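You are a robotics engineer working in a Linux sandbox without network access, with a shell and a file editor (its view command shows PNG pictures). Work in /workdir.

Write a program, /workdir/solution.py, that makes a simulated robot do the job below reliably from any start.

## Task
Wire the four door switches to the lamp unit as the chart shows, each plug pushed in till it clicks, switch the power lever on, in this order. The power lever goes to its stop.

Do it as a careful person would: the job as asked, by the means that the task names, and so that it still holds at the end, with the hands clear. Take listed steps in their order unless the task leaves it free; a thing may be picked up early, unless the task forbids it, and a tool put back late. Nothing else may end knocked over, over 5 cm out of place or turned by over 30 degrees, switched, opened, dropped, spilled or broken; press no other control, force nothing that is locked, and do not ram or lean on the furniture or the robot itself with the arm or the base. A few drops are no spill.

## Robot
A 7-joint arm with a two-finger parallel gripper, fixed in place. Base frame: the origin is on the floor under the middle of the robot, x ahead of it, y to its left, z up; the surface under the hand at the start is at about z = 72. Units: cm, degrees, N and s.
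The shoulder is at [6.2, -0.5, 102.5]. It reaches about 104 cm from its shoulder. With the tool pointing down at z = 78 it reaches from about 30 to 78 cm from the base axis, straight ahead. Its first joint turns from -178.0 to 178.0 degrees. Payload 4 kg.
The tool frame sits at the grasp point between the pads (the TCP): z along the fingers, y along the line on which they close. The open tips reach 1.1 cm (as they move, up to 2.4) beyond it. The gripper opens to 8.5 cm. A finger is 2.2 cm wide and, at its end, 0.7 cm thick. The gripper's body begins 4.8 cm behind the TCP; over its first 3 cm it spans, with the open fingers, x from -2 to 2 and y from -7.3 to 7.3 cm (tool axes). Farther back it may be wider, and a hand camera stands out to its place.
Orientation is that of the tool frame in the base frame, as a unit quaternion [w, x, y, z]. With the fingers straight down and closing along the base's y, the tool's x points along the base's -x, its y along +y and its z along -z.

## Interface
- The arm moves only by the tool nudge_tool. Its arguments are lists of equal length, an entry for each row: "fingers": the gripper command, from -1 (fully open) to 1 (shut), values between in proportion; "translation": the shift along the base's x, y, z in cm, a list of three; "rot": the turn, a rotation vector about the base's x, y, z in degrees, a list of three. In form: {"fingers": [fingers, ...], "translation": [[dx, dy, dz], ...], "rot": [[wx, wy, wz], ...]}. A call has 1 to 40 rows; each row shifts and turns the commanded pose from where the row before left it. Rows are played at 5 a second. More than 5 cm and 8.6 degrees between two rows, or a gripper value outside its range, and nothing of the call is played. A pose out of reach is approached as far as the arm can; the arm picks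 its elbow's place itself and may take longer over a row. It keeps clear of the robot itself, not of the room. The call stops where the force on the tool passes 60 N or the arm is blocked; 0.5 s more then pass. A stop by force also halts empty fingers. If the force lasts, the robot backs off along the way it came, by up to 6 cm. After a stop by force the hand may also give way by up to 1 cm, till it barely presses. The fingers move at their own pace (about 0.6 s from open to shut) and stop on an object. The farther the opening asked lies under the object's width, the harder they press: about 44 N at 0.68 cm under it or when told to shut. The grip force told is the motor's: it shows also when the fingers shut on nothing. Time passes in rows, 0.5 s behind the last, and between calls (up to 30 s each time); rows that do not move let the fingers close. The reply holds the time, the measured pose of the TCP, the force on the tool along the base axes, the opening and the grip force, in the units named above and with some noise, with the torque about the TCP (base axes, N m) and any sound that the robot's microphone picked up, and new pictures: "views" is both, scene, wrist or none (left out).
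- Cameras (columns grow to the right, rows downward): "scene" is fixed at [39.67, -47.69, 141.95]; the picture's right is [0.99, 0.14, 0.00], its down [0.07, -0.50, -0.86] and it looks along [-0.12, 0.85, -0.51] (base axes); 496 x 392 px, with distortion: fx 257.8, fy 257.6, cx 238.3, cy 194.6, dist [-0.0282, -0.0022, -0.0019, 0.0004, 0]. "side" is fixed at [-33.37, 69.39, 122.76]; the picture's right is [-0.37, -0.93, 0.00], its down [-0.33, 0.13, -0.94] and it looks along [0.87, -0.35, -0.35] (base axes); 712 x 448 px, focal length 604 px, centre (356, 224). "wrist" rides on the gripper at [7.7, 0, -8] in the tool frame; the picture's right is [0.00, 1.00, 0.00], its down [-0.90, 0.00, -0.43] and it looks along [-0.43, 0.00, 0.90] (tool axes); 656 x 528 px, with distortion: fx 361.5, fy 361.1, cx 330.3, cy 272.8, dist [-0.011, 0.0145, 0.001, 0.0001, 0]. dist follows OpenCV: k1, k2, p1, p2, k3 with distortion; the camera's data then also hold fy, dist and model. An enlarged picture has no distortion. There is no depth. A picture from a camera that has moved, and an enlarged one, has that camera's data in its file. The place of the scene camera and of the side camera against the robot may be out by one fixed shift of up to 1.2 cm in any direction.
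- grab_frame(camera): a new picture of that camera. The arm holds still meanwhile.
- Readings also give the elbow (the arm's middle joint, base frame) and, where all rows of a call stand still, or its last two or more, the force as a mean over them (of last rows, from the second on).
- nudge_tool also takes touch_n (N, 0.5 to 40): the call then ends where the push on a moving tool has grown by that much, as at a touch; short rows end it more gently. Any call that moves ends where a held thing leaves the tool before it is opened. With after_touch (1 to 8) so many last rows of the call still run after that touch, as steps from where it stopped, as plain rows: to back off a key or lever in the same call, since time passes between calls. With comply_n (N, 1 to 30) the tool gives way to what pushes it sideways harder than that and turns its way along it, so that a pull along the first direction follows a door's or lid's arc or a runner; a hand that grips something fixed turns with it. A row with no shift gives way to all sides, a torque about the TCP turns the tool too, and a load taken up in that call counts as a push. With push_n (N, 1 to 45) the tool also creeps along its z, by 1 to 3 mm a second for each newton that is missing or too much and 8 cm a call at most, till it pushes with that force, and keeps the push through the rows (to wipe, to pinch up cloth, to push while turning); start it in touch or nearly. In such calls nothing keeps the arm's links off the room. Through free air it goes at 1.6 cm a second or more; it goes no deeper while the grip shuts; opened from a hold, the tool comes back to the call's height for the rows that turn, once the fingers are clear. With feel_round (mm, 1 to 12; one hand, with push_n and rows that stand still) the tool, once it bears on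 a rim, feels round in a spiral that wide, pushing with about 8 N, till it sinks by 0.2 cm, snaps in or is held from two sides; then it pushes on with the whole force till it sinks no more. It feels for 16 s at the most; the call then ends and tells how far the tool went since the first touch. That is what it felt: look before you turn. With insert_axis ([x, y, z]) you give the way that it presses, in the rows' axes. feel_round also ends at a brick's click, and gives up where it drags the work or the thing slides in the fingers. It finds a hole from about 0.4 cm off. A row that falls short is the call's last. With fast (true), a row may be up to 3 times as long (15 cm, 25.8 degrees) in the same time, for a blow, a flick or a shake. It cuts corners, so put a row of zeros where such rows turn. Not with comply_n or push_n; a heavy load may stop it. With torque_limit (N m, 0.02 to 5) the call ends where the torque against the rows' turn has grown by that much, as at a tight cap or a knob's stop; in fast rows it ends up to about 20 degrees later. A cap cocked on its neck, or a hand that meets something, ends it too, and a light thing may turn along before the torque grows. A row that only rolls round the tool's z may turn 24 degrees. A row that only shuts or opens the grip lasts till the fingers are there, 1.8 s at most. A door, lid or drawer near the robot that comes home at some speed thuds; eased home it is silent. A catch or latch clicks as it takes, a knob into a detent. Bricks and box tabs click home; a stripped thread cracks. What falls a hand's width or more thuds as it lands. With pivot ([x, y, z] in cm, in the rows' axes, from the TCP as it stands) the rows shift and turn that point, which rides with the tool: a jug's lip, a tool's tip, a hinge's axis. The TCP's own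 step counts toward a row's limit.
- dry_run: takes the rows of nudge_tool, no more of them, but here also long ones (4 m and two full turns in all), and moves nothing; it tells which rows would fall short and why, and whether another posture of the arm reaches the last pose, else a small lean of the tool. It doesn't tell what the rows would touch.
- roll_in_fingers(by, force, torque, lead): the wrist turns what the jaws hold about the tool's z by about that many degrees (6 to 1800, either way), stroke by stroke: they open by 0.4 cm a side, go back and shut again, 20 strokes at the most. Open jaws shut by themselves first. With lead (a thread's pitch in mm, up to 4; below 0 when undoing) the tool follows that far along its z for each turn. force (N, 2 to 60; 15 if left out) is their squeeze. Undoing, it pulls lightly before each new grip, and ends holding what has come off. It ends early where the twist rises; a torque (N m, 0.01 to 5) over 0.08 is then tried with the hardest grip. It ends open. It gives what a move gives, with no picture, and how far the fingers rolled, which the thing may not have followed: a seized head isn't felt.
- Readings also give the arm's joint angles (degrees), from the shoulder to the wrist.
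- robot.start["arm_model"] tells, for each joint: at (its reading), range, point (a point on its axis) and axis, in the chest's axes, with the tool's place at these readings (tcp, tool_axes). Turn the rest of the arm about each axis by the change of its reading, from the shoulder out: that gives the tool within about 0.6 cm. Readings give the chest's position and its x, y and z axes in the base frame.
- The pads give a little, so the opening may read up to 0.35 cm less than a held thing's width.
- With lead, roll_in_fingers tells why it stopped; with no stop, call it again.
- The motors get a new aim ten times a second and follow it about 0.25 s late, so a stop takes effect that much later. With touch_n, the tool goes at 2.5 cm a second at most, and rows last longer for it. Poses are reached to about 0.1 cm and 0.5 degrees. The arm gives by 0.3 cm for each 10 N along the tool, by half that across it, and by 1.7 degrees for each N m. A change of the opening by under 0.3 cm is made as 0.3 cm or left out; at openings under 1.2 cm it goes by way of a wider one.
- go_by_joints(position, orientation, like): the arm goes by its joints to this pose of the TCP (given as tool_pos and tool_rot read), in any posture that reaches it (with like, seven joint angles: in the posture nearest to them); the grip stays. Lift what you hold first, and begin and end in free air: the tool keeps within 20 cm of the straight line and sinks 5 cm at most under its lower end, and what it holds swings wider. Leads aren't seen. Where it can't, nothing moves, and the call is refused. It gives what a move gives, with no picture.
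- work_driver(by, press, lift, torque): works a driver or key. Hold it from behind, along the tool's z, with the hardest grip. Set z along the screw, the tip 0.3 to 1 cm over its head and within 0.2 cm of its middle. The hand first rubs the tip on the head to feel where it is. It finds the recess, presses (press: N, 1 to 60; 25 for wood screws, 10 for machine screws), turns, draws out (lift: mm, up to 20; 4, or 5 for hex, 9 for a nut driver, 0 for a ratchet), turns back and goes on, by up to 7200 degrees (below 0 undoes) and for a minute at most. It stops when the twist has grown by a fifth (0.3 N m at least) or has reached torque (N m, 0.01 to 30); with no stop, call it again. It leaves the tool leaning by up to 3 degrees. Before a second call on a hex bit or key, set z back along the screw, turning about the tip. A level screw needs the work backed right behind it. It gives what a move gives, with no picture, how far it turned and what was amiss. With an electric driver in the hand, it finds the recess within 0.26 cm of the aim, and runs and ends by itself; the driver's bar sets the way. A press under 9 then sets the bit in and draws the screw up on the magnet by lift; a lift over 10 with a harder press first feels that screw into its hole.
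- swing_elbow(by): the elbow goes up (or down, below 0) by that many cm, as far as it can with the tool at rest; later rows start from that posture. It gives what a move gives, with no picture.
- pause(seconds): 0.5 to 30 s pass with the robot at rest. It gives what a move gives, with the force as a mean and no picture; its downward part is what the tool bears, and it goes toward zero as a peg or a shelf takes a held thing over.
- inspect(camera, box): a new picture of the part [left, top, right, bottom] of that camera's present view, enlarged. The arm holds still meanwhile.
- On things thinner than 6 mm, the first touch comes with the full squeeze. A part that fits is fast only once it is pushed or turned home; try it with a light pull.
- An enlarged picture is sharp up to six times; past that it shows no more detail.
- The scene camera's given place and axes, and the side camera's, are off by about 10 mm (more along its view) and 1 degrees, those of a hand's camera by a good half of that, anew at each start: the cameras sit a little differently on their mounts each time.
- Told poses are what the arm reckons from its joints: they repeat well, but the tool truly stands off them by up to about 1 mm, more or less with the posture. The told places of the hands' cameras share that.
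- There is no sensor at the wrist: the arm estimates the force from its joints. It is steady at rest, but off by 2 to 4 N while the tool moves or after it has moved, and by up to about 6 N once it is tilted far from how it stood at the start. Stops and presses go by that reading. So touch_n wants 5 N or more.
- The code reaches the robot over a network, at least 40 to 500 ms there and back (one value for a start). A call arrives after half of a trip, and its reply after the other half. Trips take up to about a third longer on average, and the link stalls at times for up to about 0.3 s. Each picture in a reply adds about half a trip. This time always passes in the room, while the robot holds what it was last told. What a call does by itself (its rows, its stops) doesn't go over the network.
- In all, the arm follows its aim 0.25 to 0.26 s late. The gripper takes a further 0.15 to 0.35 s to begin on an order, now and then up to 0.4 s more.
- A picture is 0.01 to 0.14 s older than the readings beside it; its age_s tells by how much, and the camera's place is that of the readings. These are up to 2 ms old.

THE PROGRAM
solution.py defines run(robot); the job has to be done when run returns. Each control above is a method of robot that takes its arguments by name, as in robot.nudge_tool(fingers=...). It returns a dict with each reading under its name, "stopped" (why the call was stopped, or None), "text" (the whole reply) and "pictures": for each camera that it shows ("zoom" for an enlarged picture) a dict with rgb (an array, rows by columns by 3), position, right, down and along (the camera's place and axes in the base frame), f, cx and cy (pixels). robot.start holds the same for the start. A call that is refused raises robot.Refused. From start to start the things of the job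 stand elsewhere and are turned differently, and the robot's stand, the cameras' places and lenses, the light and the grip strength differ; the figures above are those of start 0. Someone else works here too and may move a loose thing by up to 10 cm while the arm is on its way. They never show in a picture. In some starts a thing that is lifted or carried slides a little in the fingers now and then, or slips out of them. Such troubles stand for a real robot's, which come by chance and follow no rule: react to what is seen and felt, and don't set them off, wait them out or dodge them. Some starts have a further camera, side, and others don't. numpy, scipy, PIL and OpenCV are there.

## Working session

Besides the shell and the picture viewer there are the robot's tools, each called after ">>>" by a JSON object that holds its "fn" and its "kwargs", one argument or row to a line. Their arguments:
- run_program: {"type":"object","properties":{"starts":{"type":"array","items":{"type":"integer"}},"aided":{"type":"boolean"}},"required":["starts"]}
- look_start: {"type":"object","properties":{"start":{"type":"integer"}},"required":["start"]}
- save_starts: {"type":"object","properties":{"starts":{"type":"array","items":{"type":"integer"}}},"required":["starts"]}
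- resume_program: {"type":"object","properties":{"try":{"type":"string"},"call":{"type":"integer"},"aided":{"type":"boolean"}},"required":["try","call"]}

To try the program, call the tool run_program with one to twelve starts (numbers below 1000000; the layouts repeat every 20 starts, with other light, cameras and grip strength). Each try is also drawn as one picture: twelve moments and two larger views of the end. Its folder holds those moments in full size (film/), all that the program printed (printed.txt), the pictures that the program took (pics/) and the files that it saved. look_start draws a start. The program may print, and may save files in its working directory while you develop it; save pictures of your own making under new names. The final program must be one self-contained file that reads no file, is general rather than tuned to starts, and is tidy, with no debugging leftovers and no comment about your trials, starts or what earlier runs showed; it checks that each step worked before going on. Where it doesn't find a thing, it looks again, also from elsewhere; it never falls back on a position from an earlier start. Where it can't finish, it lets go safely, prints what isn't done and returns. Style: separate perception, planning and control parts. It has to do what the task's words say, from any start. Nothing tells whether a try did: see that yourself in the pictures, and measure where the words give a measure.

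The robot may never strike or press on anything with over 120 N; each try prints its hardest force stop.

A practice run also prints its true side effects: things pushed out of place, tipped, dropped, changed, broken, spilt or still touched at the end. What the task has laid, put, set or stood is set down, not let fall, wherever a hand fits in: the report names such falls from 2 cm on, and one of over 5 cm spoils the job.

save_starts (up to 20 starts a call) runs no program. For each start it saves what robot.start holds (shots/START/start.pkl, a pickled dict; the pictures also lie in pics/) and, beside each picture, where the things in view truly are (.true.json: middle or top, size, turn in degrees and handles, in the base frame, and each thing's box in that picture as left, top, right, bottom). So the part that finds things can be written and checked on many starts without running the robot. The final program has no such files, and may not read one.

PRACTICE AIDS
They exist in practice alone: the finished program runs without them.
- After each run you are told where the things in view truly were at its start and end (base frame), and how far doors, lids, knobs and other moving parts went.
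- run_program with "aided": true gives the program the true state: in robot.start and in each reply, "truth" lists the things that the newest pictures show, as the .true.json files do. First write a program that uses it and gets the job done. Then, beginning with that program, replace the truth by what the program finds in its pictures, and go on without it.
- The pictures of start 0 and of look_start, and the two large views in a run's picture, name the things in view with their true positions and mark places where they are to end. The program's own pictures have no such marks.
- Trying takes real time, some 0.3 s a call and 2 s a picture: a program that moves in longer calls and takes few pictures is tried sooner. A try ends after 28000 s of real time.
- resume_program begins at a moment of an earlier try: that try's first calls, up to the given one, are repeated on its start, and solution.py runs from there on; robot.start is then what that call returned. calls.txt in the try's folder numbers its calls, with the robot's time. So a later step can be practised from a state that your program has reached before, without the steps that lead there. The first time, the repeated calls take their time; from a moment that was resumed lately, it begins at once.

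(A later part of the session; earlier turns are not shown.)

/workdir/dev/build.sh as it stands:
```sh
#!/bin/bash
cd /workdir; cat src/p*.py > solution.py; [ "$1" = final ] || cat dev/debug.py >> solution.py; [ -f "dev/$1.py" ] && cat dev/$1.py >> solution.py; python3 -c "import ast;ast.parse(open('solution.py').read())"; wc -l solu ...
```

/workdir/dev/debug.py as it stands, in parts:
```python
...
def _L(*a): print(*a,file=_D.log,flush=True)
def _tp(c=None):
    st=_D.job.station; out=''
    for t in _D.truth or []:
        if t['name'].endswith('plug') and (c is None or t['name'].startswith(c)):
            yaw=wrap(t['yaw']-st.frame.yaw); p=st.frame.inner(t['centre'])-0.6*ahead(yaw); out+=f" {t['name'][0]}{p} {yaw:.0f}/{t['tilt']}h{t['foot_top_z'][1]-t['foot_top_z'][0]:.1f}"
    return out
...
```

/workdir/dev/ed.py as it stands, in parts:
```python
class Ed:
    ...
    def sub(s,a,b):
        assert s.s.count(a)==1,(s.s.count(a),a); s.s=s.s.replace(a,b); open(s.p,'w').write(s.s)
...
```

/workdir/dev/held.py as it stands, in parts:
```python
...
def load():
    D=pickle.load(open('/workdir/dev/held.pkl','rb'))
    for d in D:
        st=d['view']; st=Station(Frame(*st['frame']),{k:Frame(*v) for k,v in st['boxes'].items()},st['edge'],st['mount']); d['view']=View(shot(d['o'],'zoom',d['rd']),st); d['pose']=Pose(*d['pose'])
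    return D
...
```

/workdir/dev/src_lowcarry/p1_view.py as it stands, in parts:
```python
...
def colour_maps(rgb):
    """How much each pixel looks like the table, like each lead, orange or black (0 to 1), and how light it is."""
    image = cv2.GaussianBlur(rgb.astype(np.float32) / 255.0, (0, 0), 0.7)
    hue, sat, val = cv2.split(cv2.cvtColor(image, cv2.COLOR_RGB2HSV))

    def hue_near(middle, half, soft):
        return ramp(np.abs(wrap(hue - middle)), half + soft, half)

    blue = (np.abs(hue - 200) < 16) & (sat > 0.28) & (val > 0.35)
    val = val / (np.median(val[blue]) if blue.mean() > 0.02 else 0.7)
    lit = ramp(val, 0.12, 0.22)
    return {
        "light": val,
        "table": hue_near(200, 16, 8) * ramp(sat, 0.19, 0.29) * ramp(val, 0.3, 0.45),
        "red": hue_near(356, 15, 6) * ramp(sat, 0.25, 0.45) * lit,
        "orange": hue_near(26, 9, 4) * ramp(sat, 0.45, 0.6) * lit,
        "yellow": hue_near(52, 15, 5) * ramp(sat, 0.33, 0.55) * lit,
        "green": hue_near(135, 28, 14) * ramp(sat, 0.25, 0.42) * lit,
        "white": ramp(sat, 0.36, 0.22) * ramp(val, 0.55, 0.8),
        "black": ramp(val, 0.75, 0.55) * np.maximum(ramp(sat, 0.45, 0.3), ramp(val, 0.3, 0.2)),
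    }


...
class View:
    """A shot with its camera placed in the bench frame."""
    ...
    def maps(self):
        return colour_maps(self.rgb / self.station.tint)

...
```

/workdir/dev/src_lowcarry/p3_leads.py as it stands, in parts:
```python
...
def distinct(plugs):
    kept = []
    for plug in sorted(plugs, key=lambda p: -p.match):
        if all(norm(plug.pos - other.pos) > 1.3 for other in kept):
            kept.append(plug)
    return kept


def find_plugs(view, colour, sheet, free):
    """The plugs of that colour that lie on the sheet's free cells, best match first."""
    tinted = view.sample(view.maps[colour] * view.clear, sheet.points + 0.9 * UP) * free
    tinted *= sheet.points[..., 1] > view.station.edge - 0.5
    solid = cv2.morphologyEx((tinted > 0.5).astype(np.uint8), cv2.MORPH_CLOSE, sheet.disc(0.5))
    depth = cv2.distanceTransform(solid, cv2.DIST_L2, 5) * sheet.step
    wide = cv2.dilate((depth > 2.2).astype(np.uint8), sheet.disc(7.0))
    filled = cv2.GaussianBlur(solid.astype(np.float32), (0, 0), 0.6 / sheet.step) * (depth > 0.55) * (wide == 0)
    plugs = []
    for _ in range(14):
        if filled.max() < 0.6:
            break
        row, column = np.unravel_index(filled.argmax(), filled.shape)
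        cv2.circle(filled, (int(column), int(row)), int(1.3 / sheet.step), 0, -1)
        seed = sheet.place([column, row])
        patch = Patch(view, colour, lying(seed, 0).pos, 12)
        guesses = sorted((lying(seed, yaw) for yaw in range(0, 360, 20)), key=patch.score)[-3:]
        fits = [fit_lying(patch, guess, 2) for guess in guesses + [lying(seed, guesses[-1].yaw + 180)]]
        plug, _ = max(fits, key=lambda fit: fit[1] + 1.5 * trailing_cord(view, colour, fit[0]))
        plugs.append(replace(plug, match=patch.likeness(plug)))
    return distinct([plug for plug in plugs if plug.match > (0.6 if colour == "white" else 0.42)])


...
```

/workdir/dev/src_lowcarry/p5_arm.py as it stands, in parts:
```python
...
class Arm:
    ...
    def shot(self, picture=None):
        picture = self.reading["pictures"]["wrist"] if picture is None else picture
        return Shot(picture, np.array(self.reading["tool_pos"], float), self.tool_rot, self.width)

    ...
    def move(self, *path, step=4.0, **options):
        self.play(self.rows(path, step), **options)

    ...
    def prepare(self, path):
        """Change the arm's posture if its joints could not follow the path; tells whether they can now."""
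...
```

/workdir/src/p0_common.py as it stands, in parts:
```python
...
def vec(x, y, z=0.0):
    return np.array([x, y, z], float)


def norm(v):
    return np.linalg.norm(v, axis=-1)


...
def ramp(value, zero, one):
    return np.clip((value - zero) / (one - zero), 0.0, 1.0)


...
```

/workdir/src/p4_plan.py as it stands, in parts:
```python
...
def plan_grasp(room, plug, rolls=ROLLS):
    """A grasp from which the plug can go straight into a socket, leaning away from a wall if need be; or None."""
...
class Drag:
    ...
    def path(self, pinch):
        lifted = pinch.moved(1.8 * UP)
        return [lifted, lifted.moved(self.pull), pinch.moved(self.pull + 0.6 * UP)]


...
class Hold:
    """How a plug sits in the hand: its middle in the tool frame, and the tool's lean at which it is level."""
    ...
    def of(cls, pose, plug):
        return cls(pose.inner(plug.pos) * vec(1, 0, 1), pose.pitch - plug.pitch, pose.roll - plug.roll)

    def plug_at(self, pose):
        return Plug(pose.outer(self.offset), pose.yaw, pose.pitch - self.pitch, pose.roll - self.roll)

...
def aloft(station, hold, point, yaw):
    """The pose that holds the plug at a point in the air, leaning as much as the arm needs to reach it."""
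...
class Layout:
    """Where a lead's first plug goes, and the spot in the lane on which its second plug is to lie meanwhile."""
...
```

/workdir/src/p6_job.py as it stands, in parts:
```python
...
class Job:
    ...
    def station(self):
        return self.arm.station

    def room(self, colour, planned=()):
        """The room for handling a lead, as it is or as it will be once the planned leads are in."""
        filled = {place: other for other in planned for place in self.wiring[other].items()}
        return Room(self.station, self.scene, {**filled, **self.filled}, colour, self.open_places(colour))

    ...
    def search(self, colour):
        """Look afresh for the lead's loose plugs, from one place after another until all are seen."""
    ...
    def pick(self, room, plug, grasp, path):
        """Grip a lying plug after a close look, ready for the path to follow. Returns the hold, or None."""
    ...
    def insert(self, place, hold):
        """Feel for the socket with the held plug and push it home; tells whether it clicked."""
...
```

```bash
cd /workdir && sed -n "/^ \+359 /,/^ \+431 /p" runs/033_start67/log.txt | sed 's/  */ /g' | cut -c1-230 | grep -v "nudge1 \|plan_grasp" | head -90
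```

```text
= search [Plug([11.08 -6.33 0.65] y-16 p0.0 r0 m0.99), Plug([ 1.93 -4.68 0.65] y56 p0.0 r0 m0.65)] | true y[11.1 -6.42 1.01] -18/67h2.7 y[ 1.07 -4.63 1.31] -97/66h3.4
= choose_layout Layout([-36.02 -11. ]) | true y[11.1 -6.42 1.01] -18/67h2.7 y[ 1.07 -4.63 1.31] -97/66h3.4
> plug_in yellow Plug([11.08 -6.33 0.65] y-16 p0.0 r0 m0.99) Grasp(Pose([10.86 -7.11 2.71] y-16 p10 r0) o3.0) [door, 3] 
 360 t1091.5 nudge4 [10.83 -7.09 14.98] y-16 p9.8 r-0 F[0 1 2] w3.07 g0 q10 48 -37 77 -146 -55 -24 
= refine_plug Plug([11.25 -6.12 0.65] y-20 p0.0 r0 m0.63) | true y[11.1 -6.42 1.01] -18/67h2.7 y[ 1.07 -4.63 1.31] -97/66h3.4
= between_fingers False | true y[11.1 -6.42 1.01] -18/67h2.7 y[ 1.07 -4.63 1.31] -97/66h3.4
 362 t1093.7 nudge3 [10.91 -6.86 8.79] y-19 p9.7 r0 F[2 2 2] w3.07 g0 q12 53 -33 79 -143 -48 -30 
 363 t1096.1 nudge5 [11.01 -6.84 4.25] y-20 p10.1 r-0 F[0 2 3] w3.07 g0 q14 56 -29 81 -141 -42 -32 {'touch_n': 12} 
 364 t1098.1 nudge7 [11. -6.85 3. ] y-19 p10.2 r0 F[2 1 7] w3.07 g0 q14 57 -29 82 -141 -41 -32 {'touch_n': 7} 
= lower_onto 0.29 
 365 t1099.7 nudge3 [10.99 -6.82 3.05] y-19 p10.5 r0 F[1 2 8] w1.63 g28 q14 57 -29 82 -140 -40 -32 
= pick Hold([-0.3 -0. 2.5] p10.5 r0) | true y[11.09 -6.27 1.01] -19/66h2.7 y[ 1.01 -4.5 1.21] -103/68h3.3
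> carry [Pose([10.99 -6.83 10.4 ] y-19 p10 r0), Pose([10.99 -6.83 13.4 ] y-19 p10 r0), Pose([ 9.7 -4.91 20.7 ] y-19 p10 r0), Pose([ 8.41 -3. 28. ] y-19 p10 r0)]
 366 t1129.7 nudge40 [-19.71 -7.36 49.23] y-64 p15.5 r22 F[3 0 3] w1.66 g26 q50 27 -31 50 -149 -86 -94 {'touch_n': 14} 
 367 t1158.5 nudge40 [-6.62 -7.62 10.79] y-49 p10.2 r0 F[1 3 2] w1.6 g27 q33 49 -32 82 -139 -55 -82 {'touch_n': 14} 
 368 t1163.0 nudge7 [-16.13 -9.14 10.04] y-0 p10.4 r0 F[1 4 2] w1.6 g26 q32 52 -44 88 -130 -50 -48 {'touch_n': 14} 
= carry True 
 369 inspect 
= held_plug Plug([-16.13 -7.95 7.64] y-0 p2.2 r-17 m0.00) | true y[-16.16 -8.67 8.01] -0/66h2.7 y[-7.36 -8.96 1.11] -41/83h2.5
= checked_hold Hold([-0.74 -0. 2.58] p8.2 r17) | true y[-16.16 -8.67 8.01] -0/66h2.7 y[-7.36 -8.96 1.11] -41/83h2.5
 370 t1168.4 nudge10 [-15.22 -4.66 6.55] y0 p8.1 r17 F[0 3 0] w1.57 g27 q20 64 -53 78 -139 -48 -30 {'touch_n': 14} 
 374 t1175.7 nudge19 [-15.33 -2.46 6.61] y0 p7.6 r17 F[1 1 2] w1.57 g27 q22 66 -53 72 -139 -52 -28 {'touch_n': 11} ['stopped in row 19: the force on the tool changed by as much ']
 375 t1181.4 nudge27 [-15.33 -1.16 6.38] y-0 p4.4 r16 F[1 0 1] w1.6 g27 q25 69 -54 64 -141 -59 -24 {'touch_n': 32} ['stopped in row 26: the force on the tool changed by as much ']
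= push False 
 376 t1185.2 nudge16 [-15.39 -4.27 6.43] y0 p4.6 r16 F[2 2 2] w1.6 g26 q22 66 -54 72 -140 -54 -28 
 378 t1190.4 nudge19 [-15.33 -1.97 6.75] y-0 p8.4 r17 F[0 2 0] w1.6 g27 q22 66 -54 72 -139 -51 -28 {'touch_n': 11} 
 379 t1195.1 nudge27 [-15.29 -1.21 6.69] y0 p5.3 r17 F[2 0 2] w1.6 g27 q24 68 -54 65 -140 -58 -25 {'touch_n': 32} ['stopped in row 20: the force on the tool changed by as much ']
= push False 
 380 t1198.9 nudge16 [-15.29 -4.27 6.75] y-0 p5.4 r17 F[0 1 2] w1.6 g27 q21 66 -54 74 -140 -53 -28 
 384 t1205.7 nudge19 [-15.04 -1.92 6.37] y0 p8.4 r17 F[-1 2 2] w1.6 g27 q22 67 -54 72 -138 -51 -28 {'touch_n': 11} 
 385 t1209.7 nudge27 [-15.11 -1.42 6.39] y0 p7.3 r16 F[ 2 -5 2] w1.6 g27 q23 68 -54 69 -139 -54 -27 {'touch_n': 32} ['stopped in row 17: the force on the tool changed by as much ']
= push False 
 386 t1213.3 nudge15 [-15.08 -4.18 6.41] y0 p8.3 r17 F[0 2 1] w1.6 g27 q20 65 -54 77 -138 -48 -30 
 388 t1218.7 nudge19 [-15.55 -1.9 6.44] y-0 p8.4 r17 F[2 4 2] w1.6 g27 q22 67 -54 72 -138 -51 -29 {'touch_n': 11} 
 389 t1222.5 nudge27 [-15.62 -1.4 6.41] y-0 p6.9 r16 F[ 1 -3 2] w1.6 g27 q24 68 -54 68 -139 -54 -28 {'touch_n': 32} ['stopped in row 16: the force on the tool changed by as much ']
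= push False 
 390 t1226.3 nudge15 [-15.54 -4.15 6.41] y-0 p8.1 r17 F[0 3 2] w1.6 g27 q21 65 -54 77 -137 -49 -31 
= insert False 
> carry [Pose([-15.32 -4.59 6.54] y-0 p8 r17), Pose([-15.32 -4.59 10.04] y-0 p8 r17), Pose([-16.13 -9.14 10.04] y-0 p10 r0), Pose([-16.02 -9.25 10.4 ] y-0 p10 r0)]
 391 t1230.5 nudge7 [-15.98 -9.25 10.51] y0 p10.7 r-0 F[0 2 2] w1.6 g27 q32 51 -45 88 -130 -50 -48 {'touch_n': 14} 
= carry True 
 392 inspect 
= held_plug Plug([-15.89 -7.71 8.33] y0 p0.0 r-17 m0.00) | true y[-16.02 -9.8 8.41] -0/47h3.5 y[-9.46 -9.24 1.01] -59/73h2.7
= checked_hold Hold([-1.11 -0. 2.42] p10.7 r16) | true y[-16.02 -9.8 8.41] -0/47h3.5 y[-9.46 -9.24 1.01] -59/73h2.7
 393 t1236.3 nudge11 [-15.48 -4.99 6.2 ] y-0 p10.8 r17 F[1 2 2] w1.6 g27 q20 63 -53 83 -135 -43 -35 {'touch_n': 14} 
 395 t1241.5 nudge19 [-15.45 -2.41 6.29] y-0 p10.5 r16 F[0 1 0] w1.6 g27 q21 65 -53 76 -136 -47 -32 {'touch_n': 11} 
 396 t1246.5 nudge27 [-15.4 -1.45 6.21] y-1 p7.8 r16 F[ 0 -2 4] w1.6 g27 q23 67 -54 70 -137 -53 -30 {'touch_n': 32} ['stopped in row 22: the force on the tool changed by as much ']
= push False 
 397 t1250.5 nudge17 [-15.41 -4.66 6.28] y-1 p8.1 r16 F[1 2 2] w1.6 g27 q21 64 -53 79 -136 -48 -33 
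 399 t1255.7 nudge19 [-15.47 -2.31 6.47] y-0 p10.7 r16 F[1 3 2] w1.6 g26 q21 65 -54 76 -135 -47 -32 {'touch_n': 11} 
 400 t1260.4 nudge27 [-15.4 -1.41 6.33] y-0 p8.1 r16 F[ 1 -3 3] w1.6 g27 q23 67 -54 70 -137 -53 -30 {'touch_n': 32} ['stopped in row 21: the force on the tool changed by as much ']
= push False 
 401 t1264.5 nudge17 [-15.44 -4.65 6.37] y-0 p8.4 r16 F[1 2 2] w1.6 g27 q20 64 -54 79 -136 -48 -33 
 403 t1269.7 nudge19 [-15.11 -2.36 6.22] y-0 p10.6 r16 F[0 1 0] w1.6 g26 q21 66 -54 76 -135 -47 -32 {'touch_n': 11} 
 404 t1274.8 nudge27 [-15.18 -1.42 6.09] y-0 p7.8 r16 F[ 0 -2 2] w1.6 g26 q23 68 -54 70 -137 -53 -29 {'touch_n': 32} ['stopped in row 22: the force on the tool changed by as much ']
= push False 
 405 t1278.8 nudge17 [-15.2 -4.57 6.12] y-0 p8.0 r16 F[0 4 2] w1.6 g27 q20 65 -54 78 -136 -49 -33 
 408 t1284.8 nudge19 [-15.62 -2.46 6.19] y-0 p10.6 r16 F[0 1 2] w1.6 g27 q21 66 -54 76 -135 -47 -33 {'touch_n': 11} 
 409 t1289.8 nudge27 [-15.67 -1.42 6.04] y-0 p8.0 r16 F[ 1 -2 3] w1.6 g28 q23 68 -55 70 -136 -53 -30 {'touch_n': 32} ['stopped in row 22: the force on the tool changed by as much ']
= push False 
 410 t1293.8 nudge17 [-15.69 -4.58 6.05] y-0 p8.4 r16 F[0 3 4] w1.6 g27 q21 65 -54 79 -135 -48 -34 
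= insert False 
> lay_aside yellow Hold([-1.11 -0. 2.42] p10.7 r16) yellow 4.00
> carry [Pose([-13.65 -4.68 10.18] y-0 p11 r0), Pose([-15.91 -5.8 10.18] y-1 p11 r0), Pose([-18. -6.92 10.18] y4 p11 r0), Pose([-20.08 -8.02 10.18] y9 p11 r0)]
 411 t1307.5 nudge28 [-35.9 -7.07 6.63] y0 p10.6 r0 F[0 2 1] w1.6 g27 q56 63 -43 67 -128 -59 -59 {'touch_n': 14} 
= carry True 
> put_down yellow Hold([-1.11 -0. 2.42] p10.7 r16)
 412 t1309.7 nudge3 [-35.94 -7.09 4.44] y0 p10.6 r0 F[3 1 2] w1.6 g27 q56 64 -42 68 -127 -57 -60 {'touch_n': 12} 
 413 t1311.6 nudge6 [-35.93 -7.1 3.6 ] y0 p10.6 r0 F[1 1 3] w1.6 g26 q56 65 -41 68 -127 -56 -61 {'touch_n': 7} ['stopped in row 6: the force on the tool changed by as much a']
 414 t1313.2 nudge3 [-35.93 -7.1 3.6 ] y0 p10.6 r0 F[1 1 2] w3.01 g0 q56 65 -41 68 -127 -56 -61 
 415 t1315.7 nudge6 [-35.9 -6.99 14.86] y0 p10.6 r0 F[1 2 4] w3.01 g0 q56 57 -46 63 -132 -68 -55 
= put_down None | true y[-34.96 -4.47 0.61] 28/90h1.3 y[-23.34 -6.1 1.21] 102/68h3.3
= lay_aside None | true y[-34.96 -4.47 0.61] 28/90h1.3 y[-23.34 -6.1 1.21] 102/68h3.3
= plug_in False | true y[-34.96 -4.47 0.61] 28/90h1.3 y[-23.34 -6.1 1.21] 102/68h3.3
 416 t1317.5 nudge5 [-27.4 -10.85 23.62] y-0 p-9.9 r0 F[-1 2 2] w8.51 g0 q50 58 -52 44 -144 -99 -38 
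= search [Plug([-34.82 -4.68 0.65] y28 p0.0 r0 m0.89), Plug([-24.17 -6.33 0.65] y-60 p0.0 r0 m0.55)] | true y[-34.96 -4.47 0.61] 28/90h1.3 y[-23.34 -6.1 1.21] 102/68h3.3
= choose_layout Layout([ 4.98 -11. ]) | true y[-34.96 -4.47 0.61] 28/90h1.3 y[-23.34 -6.1 1.21] 102/68h3.3
> plug_in yellow Plug([-34.82 -4.68 0.65] y28 p0.0 r0 m0.89) Grasp(Pose([-34.44 -5.4 2.71] y28 p10 r0) o3.0) [door, 3] 
 418 t1321.6 nudge6 [-34.41 -5.44 14.92] y28 p9.9 r-0 F[0 1 3] w2.94 g0 q49 60 -54 62 -130 -68 -24 
= refine_plug Plug([-34.89 -4.6 0.65] y28 p0.0 r0 m0.95) | true y[-34.96 -4.47 0.61] 28/90h1.3 y[-23.34 -6.1 1.21] 102/68h3.3
= between_fingers False | true y[-34.96 -4.47 0.61] 28/90h1.3 y[-23.34 -6.1 1.21] 102/68h3.3
 420 t1323.8 nudge3 [-34.55 -5.36 8.76] y28 p9.9 r-0 F[2 0 3] w2.94 g0 q50 64 -51 65 -127 -62 -27 
 421 t1326.2 nudge5 [-34.49 -5.31 4.29] y27 p10.0 r-0 F[1 0 4] w2.94 g0 q50 68 -49 66 -125 -58 -29 {'touch_n': 12} 
 422 t1328.2 nudge7 [-34.54 -5.29 2.69] y27 p10.0 r-0 F[2 2 4] w2.94 g0 q50 69 -48 66 -124 -56 -30 {'touch_n': 7} 
= lower_onto -0.02 
 423 t1330.0 nudge3 [-34.57 -5.31 2.74] y27 p10.0 r0 F[0 1 4] w1.6 g26 q50 69 -48 66 -124 -56 -30 
= pick Hold([-0.4 -0. 2.19] p10.0 r0) | true y[-34.75 -4.97 0.91] 28/97h1.7 y[-23.31 -5.91 1.21] 114/68h3.3
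> carry [Pose([-34.56 -5.3 10.09] y27 p10 r0), Pose([-34.56 -5.3 13.09] y27 p10 r-0), Pose([-33.2 -4.12 20.39] y27 p10 r-0), Pose([-31.8 -3.03 27.65] y27 p13 r-0)]
 424 t1332.9 nudge40 [-34.45 -5.26 7.59] y27 p10.0 r-0 F[1 1 2] w1.63 g27 q50 65 -51 65 -126 -61 -28 {'touch_n': 14} ['stopped in row 4: the force on the tool passed its limit at ']
 425 t1334.5 nudge3 [-34.61 -5.37 10.06] y27 p10.0 r-0 F[1 1 2] w1.63 g27 q50 64 -52 64 -128 -63 -27 {'touch_n': 14} 
```

View /workdir/runs/033_start67/film.png

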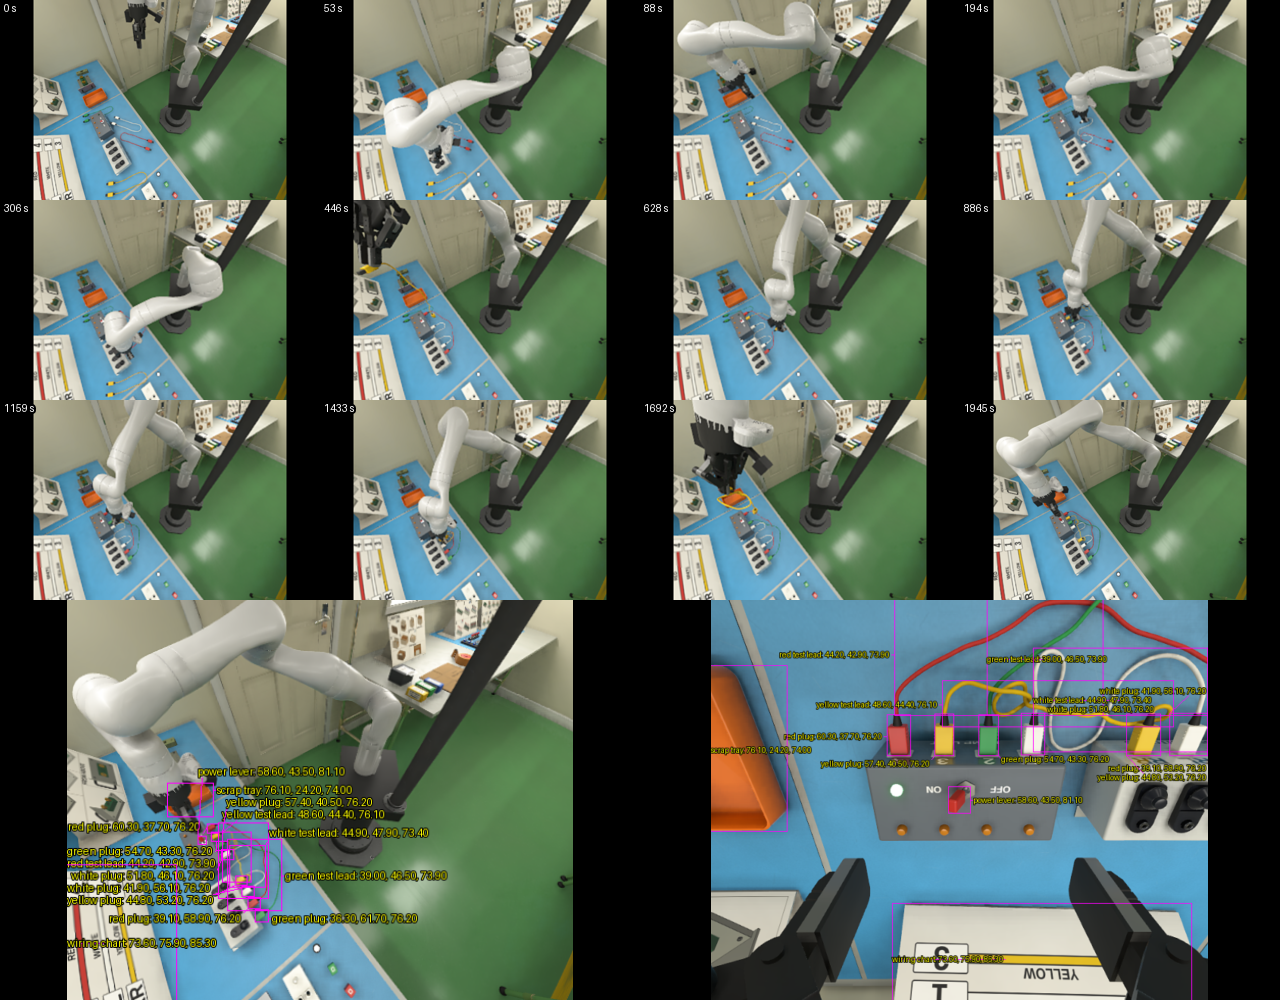

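```bash
cd /workdir && cat > dev/exp.py <<'EOF'
c=V['colour']; job.last_seen[c]=vec(*V['at'])
plugs=job.search(c); room=job.room(c)
plug,grasp=sorted([(p,g) for p in plugs if (g:=plan_grasp(room,p))],key=lambda o:norm(o[0].pos-vec(*V['pick'])))[0]
partner=next(p.pos for p in plugs if p is not plug)
def snap(tag):
    r=robot.grab_frame(camera='scene')
    _L('snap',tag,_tp(c))
hold=Hold.of(grasp.pose,plug)
first=Layout(tuple(V['trials'][0][0]),vec(*V['trials'][0][1]))
arm.prepare([grasp.pose,*first.route(room,hold,plug,partner)])
hold=job.pick(room,plug,grasp,first.route(room,hold,plug,partner))
for place,spot,off in V['trials']:
    lay=Layout(tuple(place),vec(*spot))
    route=lay.route(room,hold,hold.plug_at(arm.pose),partner)
    w=np.r_[0,np.zeros(6),np.linspace(0.2,1,5),1,1,1,0.8,0.6,0.4,0.2,0,0,0]
    new=[]
    for p,k in zip(route,w):
        new.append(aloft(job.station,hold,hold.plug_at(p).pos,p.yaw+k*off) if k else p)
    _L('trial',place,spot,off,[f'{p.yaw:.0f}/{p.pitch:.0f}/{p.roll:.0f}' for p in new[11:17]])
    arm.move(*new[:12],step=3.0); snap('top')
    arm.move(*new[12:],step=2.0); snap('down')
    partner=lay.spot
EOF
cat > dev/var.json <<'EOF'
{"run":"033_start67","n":158,"colour":"yellow","at":[-5,-8],"pick":[7.6,-11.2],
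"filled":[["white",["door",2],["lamp",0]],["red",["door",1],["lamp",3]]],
"trials":[[["lamp",2],[-31,-11],0],[["lamp",2],[-31,-11],0],[["lamp",2],[-31,-11],25],[["lamp",2],[-31,-11],-25],[["lamp",2],[-31,-11],50],[["lamp",2],[-31,-11],-50],[["door",3],[13,-11],0],[["door",3],[13,-11],25],[["door",3],[13,-11],-25]]}
EOF
dev/build.sh e3
```

```text
2128 solution.py
```

>>> {"fn": "resume_program", "kwargs": {
  "try": "033_start67",
  "call": 192,
  "aided": true
}}

```text
start 67: the program ran to its end; ended at 697 s after 60 calls; force stops 0; side effects: yellow lead b is still touched; picture: runs/034_start67/film.png
truly, at the start (base frame, cm): green test lead middle [65.3, 34.9, 72.2]; green plug middle [73.8, 43.2, 72.6], turned -57.0 degrees; green plug middle [76.3, 39.4, 72.6], turned -57.0 degrees; red test lead middle [38.0, 50.6, 72.2]; red plug middle [26.0, 50.5, 72.6], turned 80.0 degrees; red plug middle [26.9, 55.0, 72.6], turned 80.0 degrees; white test lead middle [41.9, 42.1, 72.2]; white plug middle [53.8, 42.3, 72.6], turned -100.0 degrees; white plug middle [53.0, 37.7, 72.6], turned -100.0 degrees; yellow test lead middle [32.9, 72.1, 72.2]; yellow plug middle [43.0, 79.0, 72.6], turned -74.0 degrees; yellow plug middle [44.2, 74.5, 72.6], turned -74.0 degrees; power lever middle [57.7, 44.5, 81.1], turned to -22.0 degrees (shut -22.0, open 22.0)
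truly, at the end (base frame, cm): green test lead middle [65.3, 34.9, 72.2]; green plug middle [73.8, 43.2, 72.6], turned -57.0 degrees; green plug middle [76.3, 39.4, 72.6], turned -57.0 degrees; red test lead middle [44.2, 42.9, 73.9]; red plug middle [39.1, 58.9, 76.2], turned -45.0 degrees; red plug middle [60.3, 37.7, 76.2], turned -45.0 degrees; white test lead middle [45.4, 48.0, 73.3]; white plug middle [51.8, 46.2, 76.2], turned -45.0 degrees; white plug middle [41.9, 56.1, 76.2], turned -45.0 degrees; yellow test lead middle [45.8, 41.5, 76.7]; yellow plug middle [39.7, 48.2, 80.0], turned -44.0 degrees; power lever middle [57.7, 44.5, 81.1], turned to -22.0 degrees (shut -22.0, open 22.0); round mirror knob middle [19.5, 66.8, 72.8], turned -45.0 degrees; green unlock button middle [14.9, 70.7, 73.0], turned -51.0 degrees; white guide frame middle [20.2, 78.1, 74.1], turned -47.0 degrees; silver bezel middle [26.9, 84.8, 72.6], turned -42.0 degrees
truly, parts that move: power lever turns from -22 (shut) to 22 (open) degrees: -22 at the start, -22 to -22 on the way, -22 at the end
real 179 cpu 3
```

```bash
cd /workdir && grep "^trial\|^snap\|search" runs/034_start67/log.txt | sed 's/  */ /g' | cut -c1-200
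```

```text
= search [Plug([ 7.63 -11.28 0.65] y-64 p0.0 r0 m0.89), Plug([-15.92 -2.58 0.65] y12 p0.0 r0 m0.88)] | true y[-15.89 -2.72 0.81] 11/74h2.3 y[ 7.62 -11.19 0.61] -65/90h1.3
trial ['lamp', 2] [-31, -11] 0 ['-86/4/23', '-86/8/9', '-86/9/6', '-86/10/3', '-86/10/0', '-86/10/0']
snap top y[-29.26 -14.19 10.71] 137/14h4.1 y[-24.25 -10.5 47.41] -86/84h2.2
snap down y[-25.15 -13.74 0.81] -108/90h1.6 y[ 2.02 -8.34 8.01] -0/90h1.4
trial ['lamp', 2] [-31, -11] 0 ['-86/4/23', '-86/8/9', '-86/9/6', '-86/10/3', '-86/10/0', '-86/10/0']
snap top y[-29.16 -11.32 10.41] 133/17h4.1 y[-24.32 -10.44 47.41] -85/84h2.2
snap down y[-26.41 -11.59 0.81] -111/90h1.6 y[ 1.95 -8.41 8.01] -0/90h1.3
trial ['lamp', 2] [-31, -11] 25 ['-61/14/18', '-61/11/6', '-61/10/0', '-61/10/0', '-66/10/0', '-71/10/0']
snap top y[-23.84 -12.6 10.01] 156/20h4.1 y[-24.39 -10.41 47.51] -60/93h1.9
snap down y[-21.62 -14.04 0.81] -107/90h1.6 y[ 2.02 -8.34 8.01] -0/89h1.4
trial ['lamp', 2] [-31, -11] -25 ['-111/-7/21', '-111/1/12', '-111/5/8', '-111/7/5', '-106/10/0', '-101/10/0']
snap top y[-30.17 -10.09 11.21] 112/14h4.1 y[-24.36 -10.54 47.31] -110/74h2.8
snap down y[-26.94 -13.39 0.61] -94/90h1.3 y[ 1.88 -8.34 8.01] -0/89h1.3
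trial ['lamp', 2] [-31, -11] 50 ['-36/19/12', '-36/10/0', '-36/10/0', '-36/10/0', '-46/10/0', '-56/10/0']
snap top y[-27.82 -15.52 9.51] 172/13h4.1 y[-24.35 -10.46 47.51] -35/98h2.1
snap down y[-25.5 -15.92 0.81] -109/90h1.6 y[ 1.95 -8.41 8.11] -0/90h1.3
trial ['lamp', 2] [-31, -11] -50 ['-136/-17/13', '-136/-6/8', '-136/-3/8', '-136/3/5', '-126/6/5', '-116/10/0']
snap top y[-28.36 -6.91 11.81] 84/16h4.1 y[-24.43 -10.39 47.11] -135/63h3.2
snap down y[-24.96 -10.4 0.61] -96/90h1.3 y[ 1.88 -8.48 8.01] -0/89h1.3
trial ['door', 3] [13, -11] 0 ['85/7/-21', '85/10/-6', '85/10/-3', '85/10/-0', '85/10/-0', '85/10/-0']
snap top y[18.04 -9.37 11.41] -79/6h4.0 y[ 6.43 -10.5 47.41] 84/87h2.0
snap down y[ 8.76 -9.32 0.81] 96/90h1.6 y[-16.01 -8.39 8.01] -0/89h1.4
trial ['door', 3] [13, -11] 25 ['110/-3/-20', '110/4/-10', '110/6/-8', '110/8/-6', '105/10/-0', '100/10/-0']
snap top y[11.25 -8.64 11.31] -49/16h4.2 y[ 6.33 -10.45 47.31] 109/77h2.6
snap down y[ 8.13 -8.69 0.81] 95/90h1.6 y[-16.08 -8.46 8.01] -0/89h1.4
trial ['door', 3] [13, -11] -25 ['60/15/-14', '60/11/-3', '60/10/-0', '60/10/-0', '65/10/-0', '70/10/-0']
snap top y[ 11.6 -10.97 10.21] -94/14h4.1 y[ 6.35 -10.45 47.51] 60/93h1.8
snap down y[-16.07 -8.32 8.01] 1/89h1.4
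```

```bash
cd /workdir && cat dev/detect.py; cat dev/replay.py; cat dev/summ.py; cd dev && time python3 detect.py 40 033_start67 033_start69 033_start71 033_start903 2>&1 | tail -40 | cut -c1-200
```

```text
from replay import *
import os
from multiprocessing import Pool
def job(run):
    ns=[];cal=False
    for l in open(f'/workdir/runs/{run}/log.txt'):
        cal|=l.startswith('= calibrate')
        m=re.match(r"  (\d+) t.* p(\S+) r.* w(\S+) g.*wrist",l)
        if cal and m and float(m[3])>8 and (abs(float(m[2])+10)<1.5 or ns): ns.append(int(m[1]))
    st=station(run,ns[0]); sc=Scene.empty(st); out=[]; good={c:[] for c in COLOURS}
    L=lambda i:pickle.load(open(f'/workdir/runs/{run}/c{i:03d}.pkl','rb'))[0]
    for i in ns[:4]:
        f=clutter_seen(View(shot(L(i)),st),sc.sheet); sc.seen=f if sc.seen is None else np.fmin(sc.seen,f)
    sc.clutter=np.nan_to_num(sc.seen).astype(np.float32)
    lane=(np.abs(sc.sheet.points[...,0]+11)<27)&(sc.sheet.points[...,1]<18)
    out.append(f'lane-clutter {(sc.clutter*lane).sum()*sc.sheet.step**2:.1f}')
    for i in ns[:int(sys.argv[1])]:
        o=L(i); v=View(shot(o),st)
        if v.pos[2]<25: continue
        s=sc.renewed(); s.add(v); T=tplugs(o['truth'],st)
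        c=(s.clutter*lane).sum()*sc.sheet.step**2
        if c>3: out.append(f'CL{i}:{c:.0f}')
        for c in COLOURS:
            for p in s.plugs[c]:
                t=min([t for t in T if t[0]==c],key=lambda t:norm(t[1]-p.pos),default=None)
                if t is None or norm((t[1]-p.pos)[:2])>1.3:
                    if not(-30<p.pos[0]<9 and -2<p.pos[1]<3): out.append(f'FP{i}:{c[0]}({p.pos[0]:.0f},{p.pos[1]:.0f})m{p.match:.2f}')
                else:
                    good[c].append(p.match)
                    if abs(wrap(t[2]-p.yaw))>25 and abs(wrap(t[2]-p.yaw))<155: out.append(f'YAW{i}:{c[0]}')
            for t in T:
                if t[0]==c and -1<t[1][2]<1.5 and v.sample(v.clear,t[1]+corners((-2,-2,0),(2,2,0))[None]).min()>.9 and not any(norm((t[1]-p.pos)[:2])<1.3 for p in s.plugs[c]): out.append(f'MISS{i}:{c[0]}({t[1][0]:.0f},{t[1][1]:.0f})')
    return run+' '+' '.join(out)+' | '+' '.join(f'{c[0]}{min(g):.2f}/{np.median(g):.2f}' for c,g in good.items() if g)
with Pool(2) as p:
    for o in p.imap(job,sys.argv[2:]): print(o)
from lib import *
from kin import station
import re
def state(run,n,k=1):
    """scene as it was after picture n with the last k overview pictures as current views; filled from the log"""
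    st=station(run,n); sc=Scene.empty(st); ns=[]; filled={}; place=None
    for l in open(f'/workdir/runs/{run}/log.txt'):
        m=re.match(r"  (\d+) t.* p(\S+) r.* w(\S+) g.*wrist",l)
        m0=re.match(r"\s+(\d+) ",l)
        if m0 and int(m0[1])>n: break
        if m and float(m[3])>8 and (abs(float(m[2])+10)<1.5 or ns): ns.append(int(m[1]))
        m=re.match(r"> plug_in\s+(\w+).*\[(door|lamp), (\d)\]",l)
        if m: place=(m[2],int(m[3])); c=m[1]
        if l.startswith('= plug_in True'): filled[place]=c
    V=lambda i:View(shot(pickle.load(open(f'/workdir/runs/{run}/c{i:03d}.pkl','rb'))[0]),st)
    for i in ns[:4]:
        v=V(i); f=clutter_seen(v,sc.sheet); sc.seen=f if sc.seen is None else np.fmin(sc.seen,f)
    sc.clutter=np.nan_to_num(sc.seen).astype(np.float32); sc=sc.renewed()
    for i in ns[-k:]: sc.add(V(i))
    return st,sc,filled
def crop(im,sc,x0,x1,y0,y1,scale):
    a=((np.array([x0,y0])-sc.sheet.low)/sc.sheet.step*scale).astype(int); b=((np.array([x1,y1])-sc.sheet.low)/sc.sheet.step*scale).astype(int); H=im.shape[0]
    return im[max(H-b[1],0):H-max(a[1],0),max(a[0],0):b[0]]
if __name__=='__main__':
    ims=[]
    for spec in sys.argv[1:]:
        run,n,c=spec.split(':'); st,sc,filled=state(run,int(n),2); room=Room(st,sc,filled,c,[])
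        own=[p for p in filled if filled[p]==c]; plugs=sc.plugs[c][:2-len(own)]; plug=next((p for p in plugs if plan_grasp(room,p) is None),plugs[0])
        partner=next((p for p in plugs if p is not plug),None); anchor=st.socket(*own[0])-3.7*ahead(0) if own else None
        cord=trace_cord(sc.cord(c),sc.sheet,plug.along(-BOOT_END),plug.yaw+180); d=plan_drag(room,room,plug,cord,partner,[])
        print(spec,plug.pos,plug.yaw,len(cord),d)
        ex=[(cord,(0,0,0))]+([(np.array([d.point,d.point+d.pull]),(255,0,255))] if d else [])
        x=np.clip(plug.pos[0],-28,5); ims.append(crop(topview(sc,ex,2),sc,x-20,x+20,-21,21,2)[:540,:530])
    ims=[cv2.resize(i,(530,540)) for i in ims]
    while len(ims)%3 and len(ims)>3: ims.append(ims[0]*0)
    cv2.imwrite('/tmp/a.png',np.vstack([np.hstack(ims[k:k+3]) for k in range(0,len(ims),3)]))
import sys,re
# compact summary: the traced calls only, one short line each; stops and sounds appended
last=[None,0]
def show(l):
    key=re.sub(r'@\d+|^\d+ t\d+|\(\[.*?\)','',l)
    if key==last[0] and 'OK' not in l: last[1]+=1; return
    if last[1]: print('   x',last[1]+1)
    last[:]=key,0; print(l.replace(' search',''))
for run in sys.argv[1:]:
    print('#####',run); line=''; n=t=''; probes=0
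    for l in open(f'/workdir/runs/{run}/log.txt'):
        l=l.rstrip()
        m=re.match(r"  (\d+) t([\d.]+)",l)
        if m:
            n,t=m[1],m[2]; probes+="'touch_n': 11" in l
            for k,s in (('pop','POP'),('out of reach','REACH'),('thud','THUD'),('passed 60','F60'),('blocked','BLOCK'),('left the','LEFT')):
                if k in l: line+=f' {s}@{n}'
            if 'go_by' in l: line+=f' J@{n}'
            continue
        if l.startswith('Traceback') or l.startswith('  File') or 'Error' in l: print(l); continue
        if not l or l[0] not in '>=!': continue
        l=re.sub(r'\| true.*','',l); l=re.sub(r'\s+',' ',l); l=re.sub(r'(\d\.\d)\d',r'\1',l).replace('[ ','[').replace(' ]',']')
        w=l.split()
        if l[0]=='!' : line+=' '+l
        elif w[1] in('search',): show(line); line=f'{n} t{float(t):.0f} '+' '.join(w[1:]).replace('Plug','').replace(' p0.0 r0','').replace(' 0.6]',']')
        elif l[0]=='>' and w[1] in('plug_in',): line+=' '+w[2]+' IN'+''.join(re.findall(r'\[(door|lamp), (\d)\]',l)[0])
        elif l[0]=='>' and w[1] in('drag',): line+=' '+' '.join(w[2:])
        elif l[0]=='>' and w[1] in('lay_aside','turn_over','put_down','move_aside','start_over'): line+=f' {w[1]}@{n}'
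        elif l[0]=='=' and w[2:] and w[2] in('None','False') and w[1] not in('start_over','move_aside','lay_aside','turn_over','put_down','drag','between_fingers','check_sockets'): line+=f' {w[1]}:NO@{n}'
        elif w[1]=='choose_layout': line+=' '+' '.join(w[2:]).replace('Layout','L')
        elif l[0]=='=' and w[1]=='plug_in': line+=' OK'
        elif l[0]=='=' and w[1] in('check_sockets','press_from_behind','nose_is_held') or w[1:3]==['between_fingers','True']: line+=f' {w[1]}@{n}'
        elif w[1]=='plan_grasp' and not ' r0)' in l: line+=' roll'+re.search(r' r(\S+)\)',l)[1]
        elif w[1]=='held_plug' and max(abs(float(re.search(' '+k+r'(\S+)',l[12:])[1])) for k in 'pr')>3: line+=' held'+re.search(r' (p\S+ r\S+)',l[12:])[1].replace(' ','')
        if w[1]=='insert' and probes>1: line+=f' probes{probes}'
        if w[1]!='push': probes=0
    show(line)
033_start67 lane-clutter 0.0 YAW191:y YAW343:y YAW345:y YAW351:y YAW351:y YAW353:y YAW357:y YAW357:y YAW359:y FP432:y(-26,-9)m0.61 MISS432:y(-26,-7) YAW469:y | w0.91/0.97 r0.90/0.91 y0.42/0.84 g0.77/0
033_start69 lane-clutter 0.0 | w0.79/0.94 r0.48/0.90 y0.51/0.84 g0.52/0.77
033_start71 lane-clutter 0.0 FP48:w(-9,-19)m0.76 FP48:w(-15,-19)m0.75 FP62:w(-9,-19)m0.81 FP62:w(-15,-19)m0.75 FP79:w(-15,-19)m0.68 FP83:w(-6,-19)m0.60 FP87:w(-6,-19)m0.61 FP133:w(-15,-19)m0.76 FP133:
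033_start903 lane-clutter 6.2 CL29:104 CL31:194 CL33:6 CL35:6 CL58:478 CL76:310 MISS76:y(-32,17) CL115:6 CL137:210 CL159:6 CL177:6 CL195:6 CL215:234 CL231:18 CL240:120 | w0.92/0.98 r0.52/0.82 y0.45/0.
real	1m10.238s
user	2m10.320s
sys	0m4.925s
```

```bash
cd /workdir/dev && cat > /tmp/v.py <<'EOF'
import sys; sys.path.insert(0,'/workdir/dev')
from replay import *
ims=[]
for run,n in (('033_start903',58),('033_start903',76),('033_start71',62)):
    st=station(run,n); o=pickle.load(open(f'/workdir/runs/{run}/c{n:03d}.pkl','rb'))[0]; v=View(shot(o),st)
    m=np.stack([v.maps['table'],v.maps['white'],v.maps['black']],-1)*255
    ims.append(np.vstack([v.rgb[...,::-1],m.astype(np.uint8)]))
    print(run,n,st.tint,st.edge)
    hsv=cv2.cvtColor((v.rgb/st.tint/255).astype(np.float32),cv2.COLOR_RGB2HSV)
    for x,y in ((100,200),(300,200),(330,300),(500,250),(200,330)): print('  ',v.rgb[y,x],hsv[y,x].round(2))
cv2.imwrite('/tmp/a.png',cv2.resize(np.hstack(ims),None,fx=0.75,fy=0.75,interpolation=cv2.INTER_AREA))
EOF
python3 /tmp/v.py
```

```text
033_start903 58 [0.99 1.   1.03] -18.630256427047616
   [139 225 253] [191.93   0.43   0.96]
   [157 237 254] [186.76   0.36   0.97]
   [169 252 253] [175.54   0.32   0.99]
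   [185 255 255] [173.74   0.27   1.  ]
   [ 68 169 139] [159.73   0.59   0.66]
033_start903 76 [0.99 1.   1.03] -18.630256427047616
   [151 233 254] [188.87   0.38   0.97]
   [171 251 255] [177.63   0.31   0.98]
   [178 255 255] [174.33   0.29   1.  ]
   [132 190 230] [202.37   0.4    0.88]
   [161 233 255] [190.51   0.34   0.97]
033_start71 62 [1.04 1.   0.95] -18.940615048079373
   [106 153 173] [201.56   0.44   0.71]
   [109 157 179] [202.33   0.44   0.74]
   [142 149 146] [195.37   0.11   0.6 ]
   [111 174 200] [200.92   0.49   0.82]
   [ 63  94 109] [202.77   0.47   0.45]
```

View /tmp/a.png

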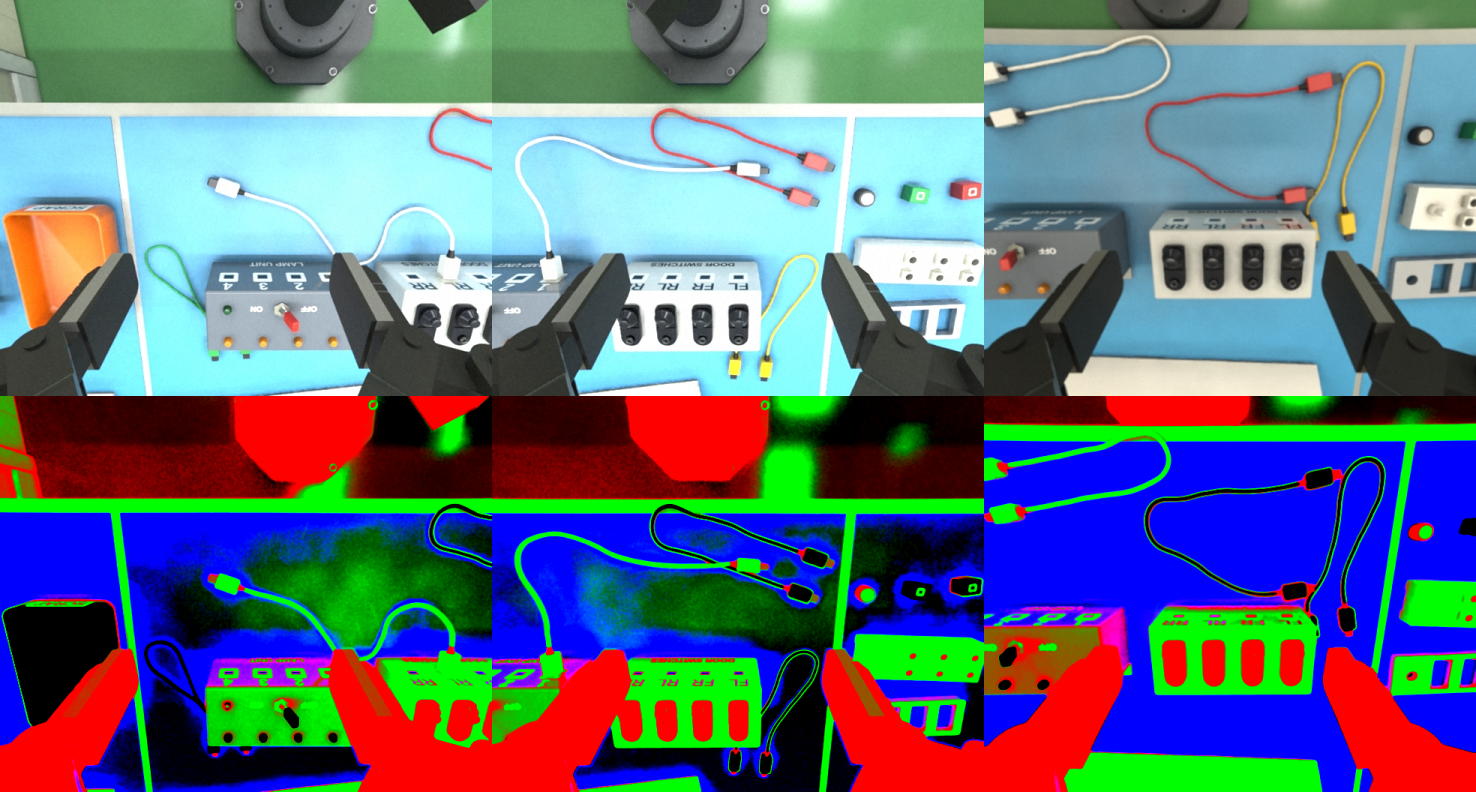

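```bash
cd /workdir && cat dev/ed.py && python3 - <<'EOF'
import sys; sys.path.insert(0,'dev')
from ed import Ed
e=Ed('src/p1_view.py')
e.sub('''    image = cv2.GaussianBlur(rgb.astype(np.float32) / 255.0, (0, 0), 0.7)
''','''    image = cv2.GaussianBlur(np.minimum(rgb / 255.0, 1.0).astype(np.float32), (0, 0), 0.7)
''')
e.sub('''    lit = ramp(val, 0.12, 0.22)
''','''    lit = ramp(val, 0.12, 0.22)
    overexposed_blue = ramp(image[..., 1:].min(-1), 0.85, 0.93) * ramp(sat, 0.13, 0.22)
''')
e.sub('''"table": hue_near(200, 16, 8) * ramp(sat, 0.19, 0.29) * ramp(val, 0.3, 0.45),''',
'''"table": np.maximum(hue_near(200, 16, 8) * ramp(sat, 0.19, 0.29) * ramp(val, 0.3, 0.45), overexposed_blue),''')
e.sub('''"white": ramp(sat, 0.36, 0.22) * ramp(val, 0.55, 0.8),''','''"white": ramp(sat, 0.36, 0.22) * ramp(val, 0.55, 0.8) * (1 - overexposed_blue),''')
e=Ed('src/p3_leads.py')
e.sub('''    return distinct([plug for plug in plugs if plug.match > (0.6 if colour == "white" else 0.42)])''',
'''    if colour == "white":           # the table's rim and the tape on it are white too
        plugs = [plug for plug in plugs if plug.match > 0.6 and plug.pos[1] > view.station.edge + 0.5]
    return distinct([plug for plug in plugs if plug.match > 0.42])''')
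EOF
dev/build.sh; cd dev; time python3 detect.py 40 033_start71 033_start903 028_start51 028_start52 028_start53 028_start54 2>&1 | cut -c1-700
```

```text
class Ed:
    def __init__(s,p): s.p='/workdir/'+p; s.s=open(s.p).read()
    def sub(s,a,b):
        assert s.s.count(a)==1,(s.s.count(a),a); s.s=s.s.replace(a,b); open(s.p,'w').write(s.s)
    def between(s,a,b,new):
        i=s.s.index(a); j=s.s.index(b,i) if b else len(s.s); s.s=s.s[:i]+new+s.s[j:]; open(s.p,'w').write(s.s)
2125 solution.py
033_start71 lane-clutter 0.0 FP48:w(-15,-18)m0.65 FP62:w(-15,-18)m0.64 | w0.60/0.98 r0.51/0.92 y0.47/0.86 g0.56/0.91
033_start903 lane-clutter 0.0 | w0.93/0.98 r0.52/0.81 y0.44/0.72 g0.54/0.92
028_start51 lane-clutter 0.0 | w0.92/0.97 r0.49/0.91 y0.74/0.89 g0.90/0.93
028_start52 lane-clutter 0.0 FP94:r(-28,-16)m0.93 MISS94:r(-29,-16) CL152:28 | w0.95/0.97 r0.50/0.88 y0.52/0.81 g0.56/0.85
multiprocessing.pool.RemoteTraceback: 
"""
Traceback (most recent call last):
  File "/workdir/dev/detect.py", line 10, in job
    st=station(run,ns[0]); sc=Scene.empty(st); out=[]; good={c:[] for c in COLOURS}
                   ~~^^^
IndexError: list index out of range
"""

The above exception was the direct cause of the following exception:

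Traceback (most recent call last):
  File "/workdir/dev/detect.py", line 35, in <module>
    for o in p.imap(job,sys.argv[2:]): print(o)
             ~~~~~~^^^^^^^^^^^^^^^^^^
IndexError: list index out of range
real	1m11.590s
user	2m9.968s
sys	0m4.350s
```

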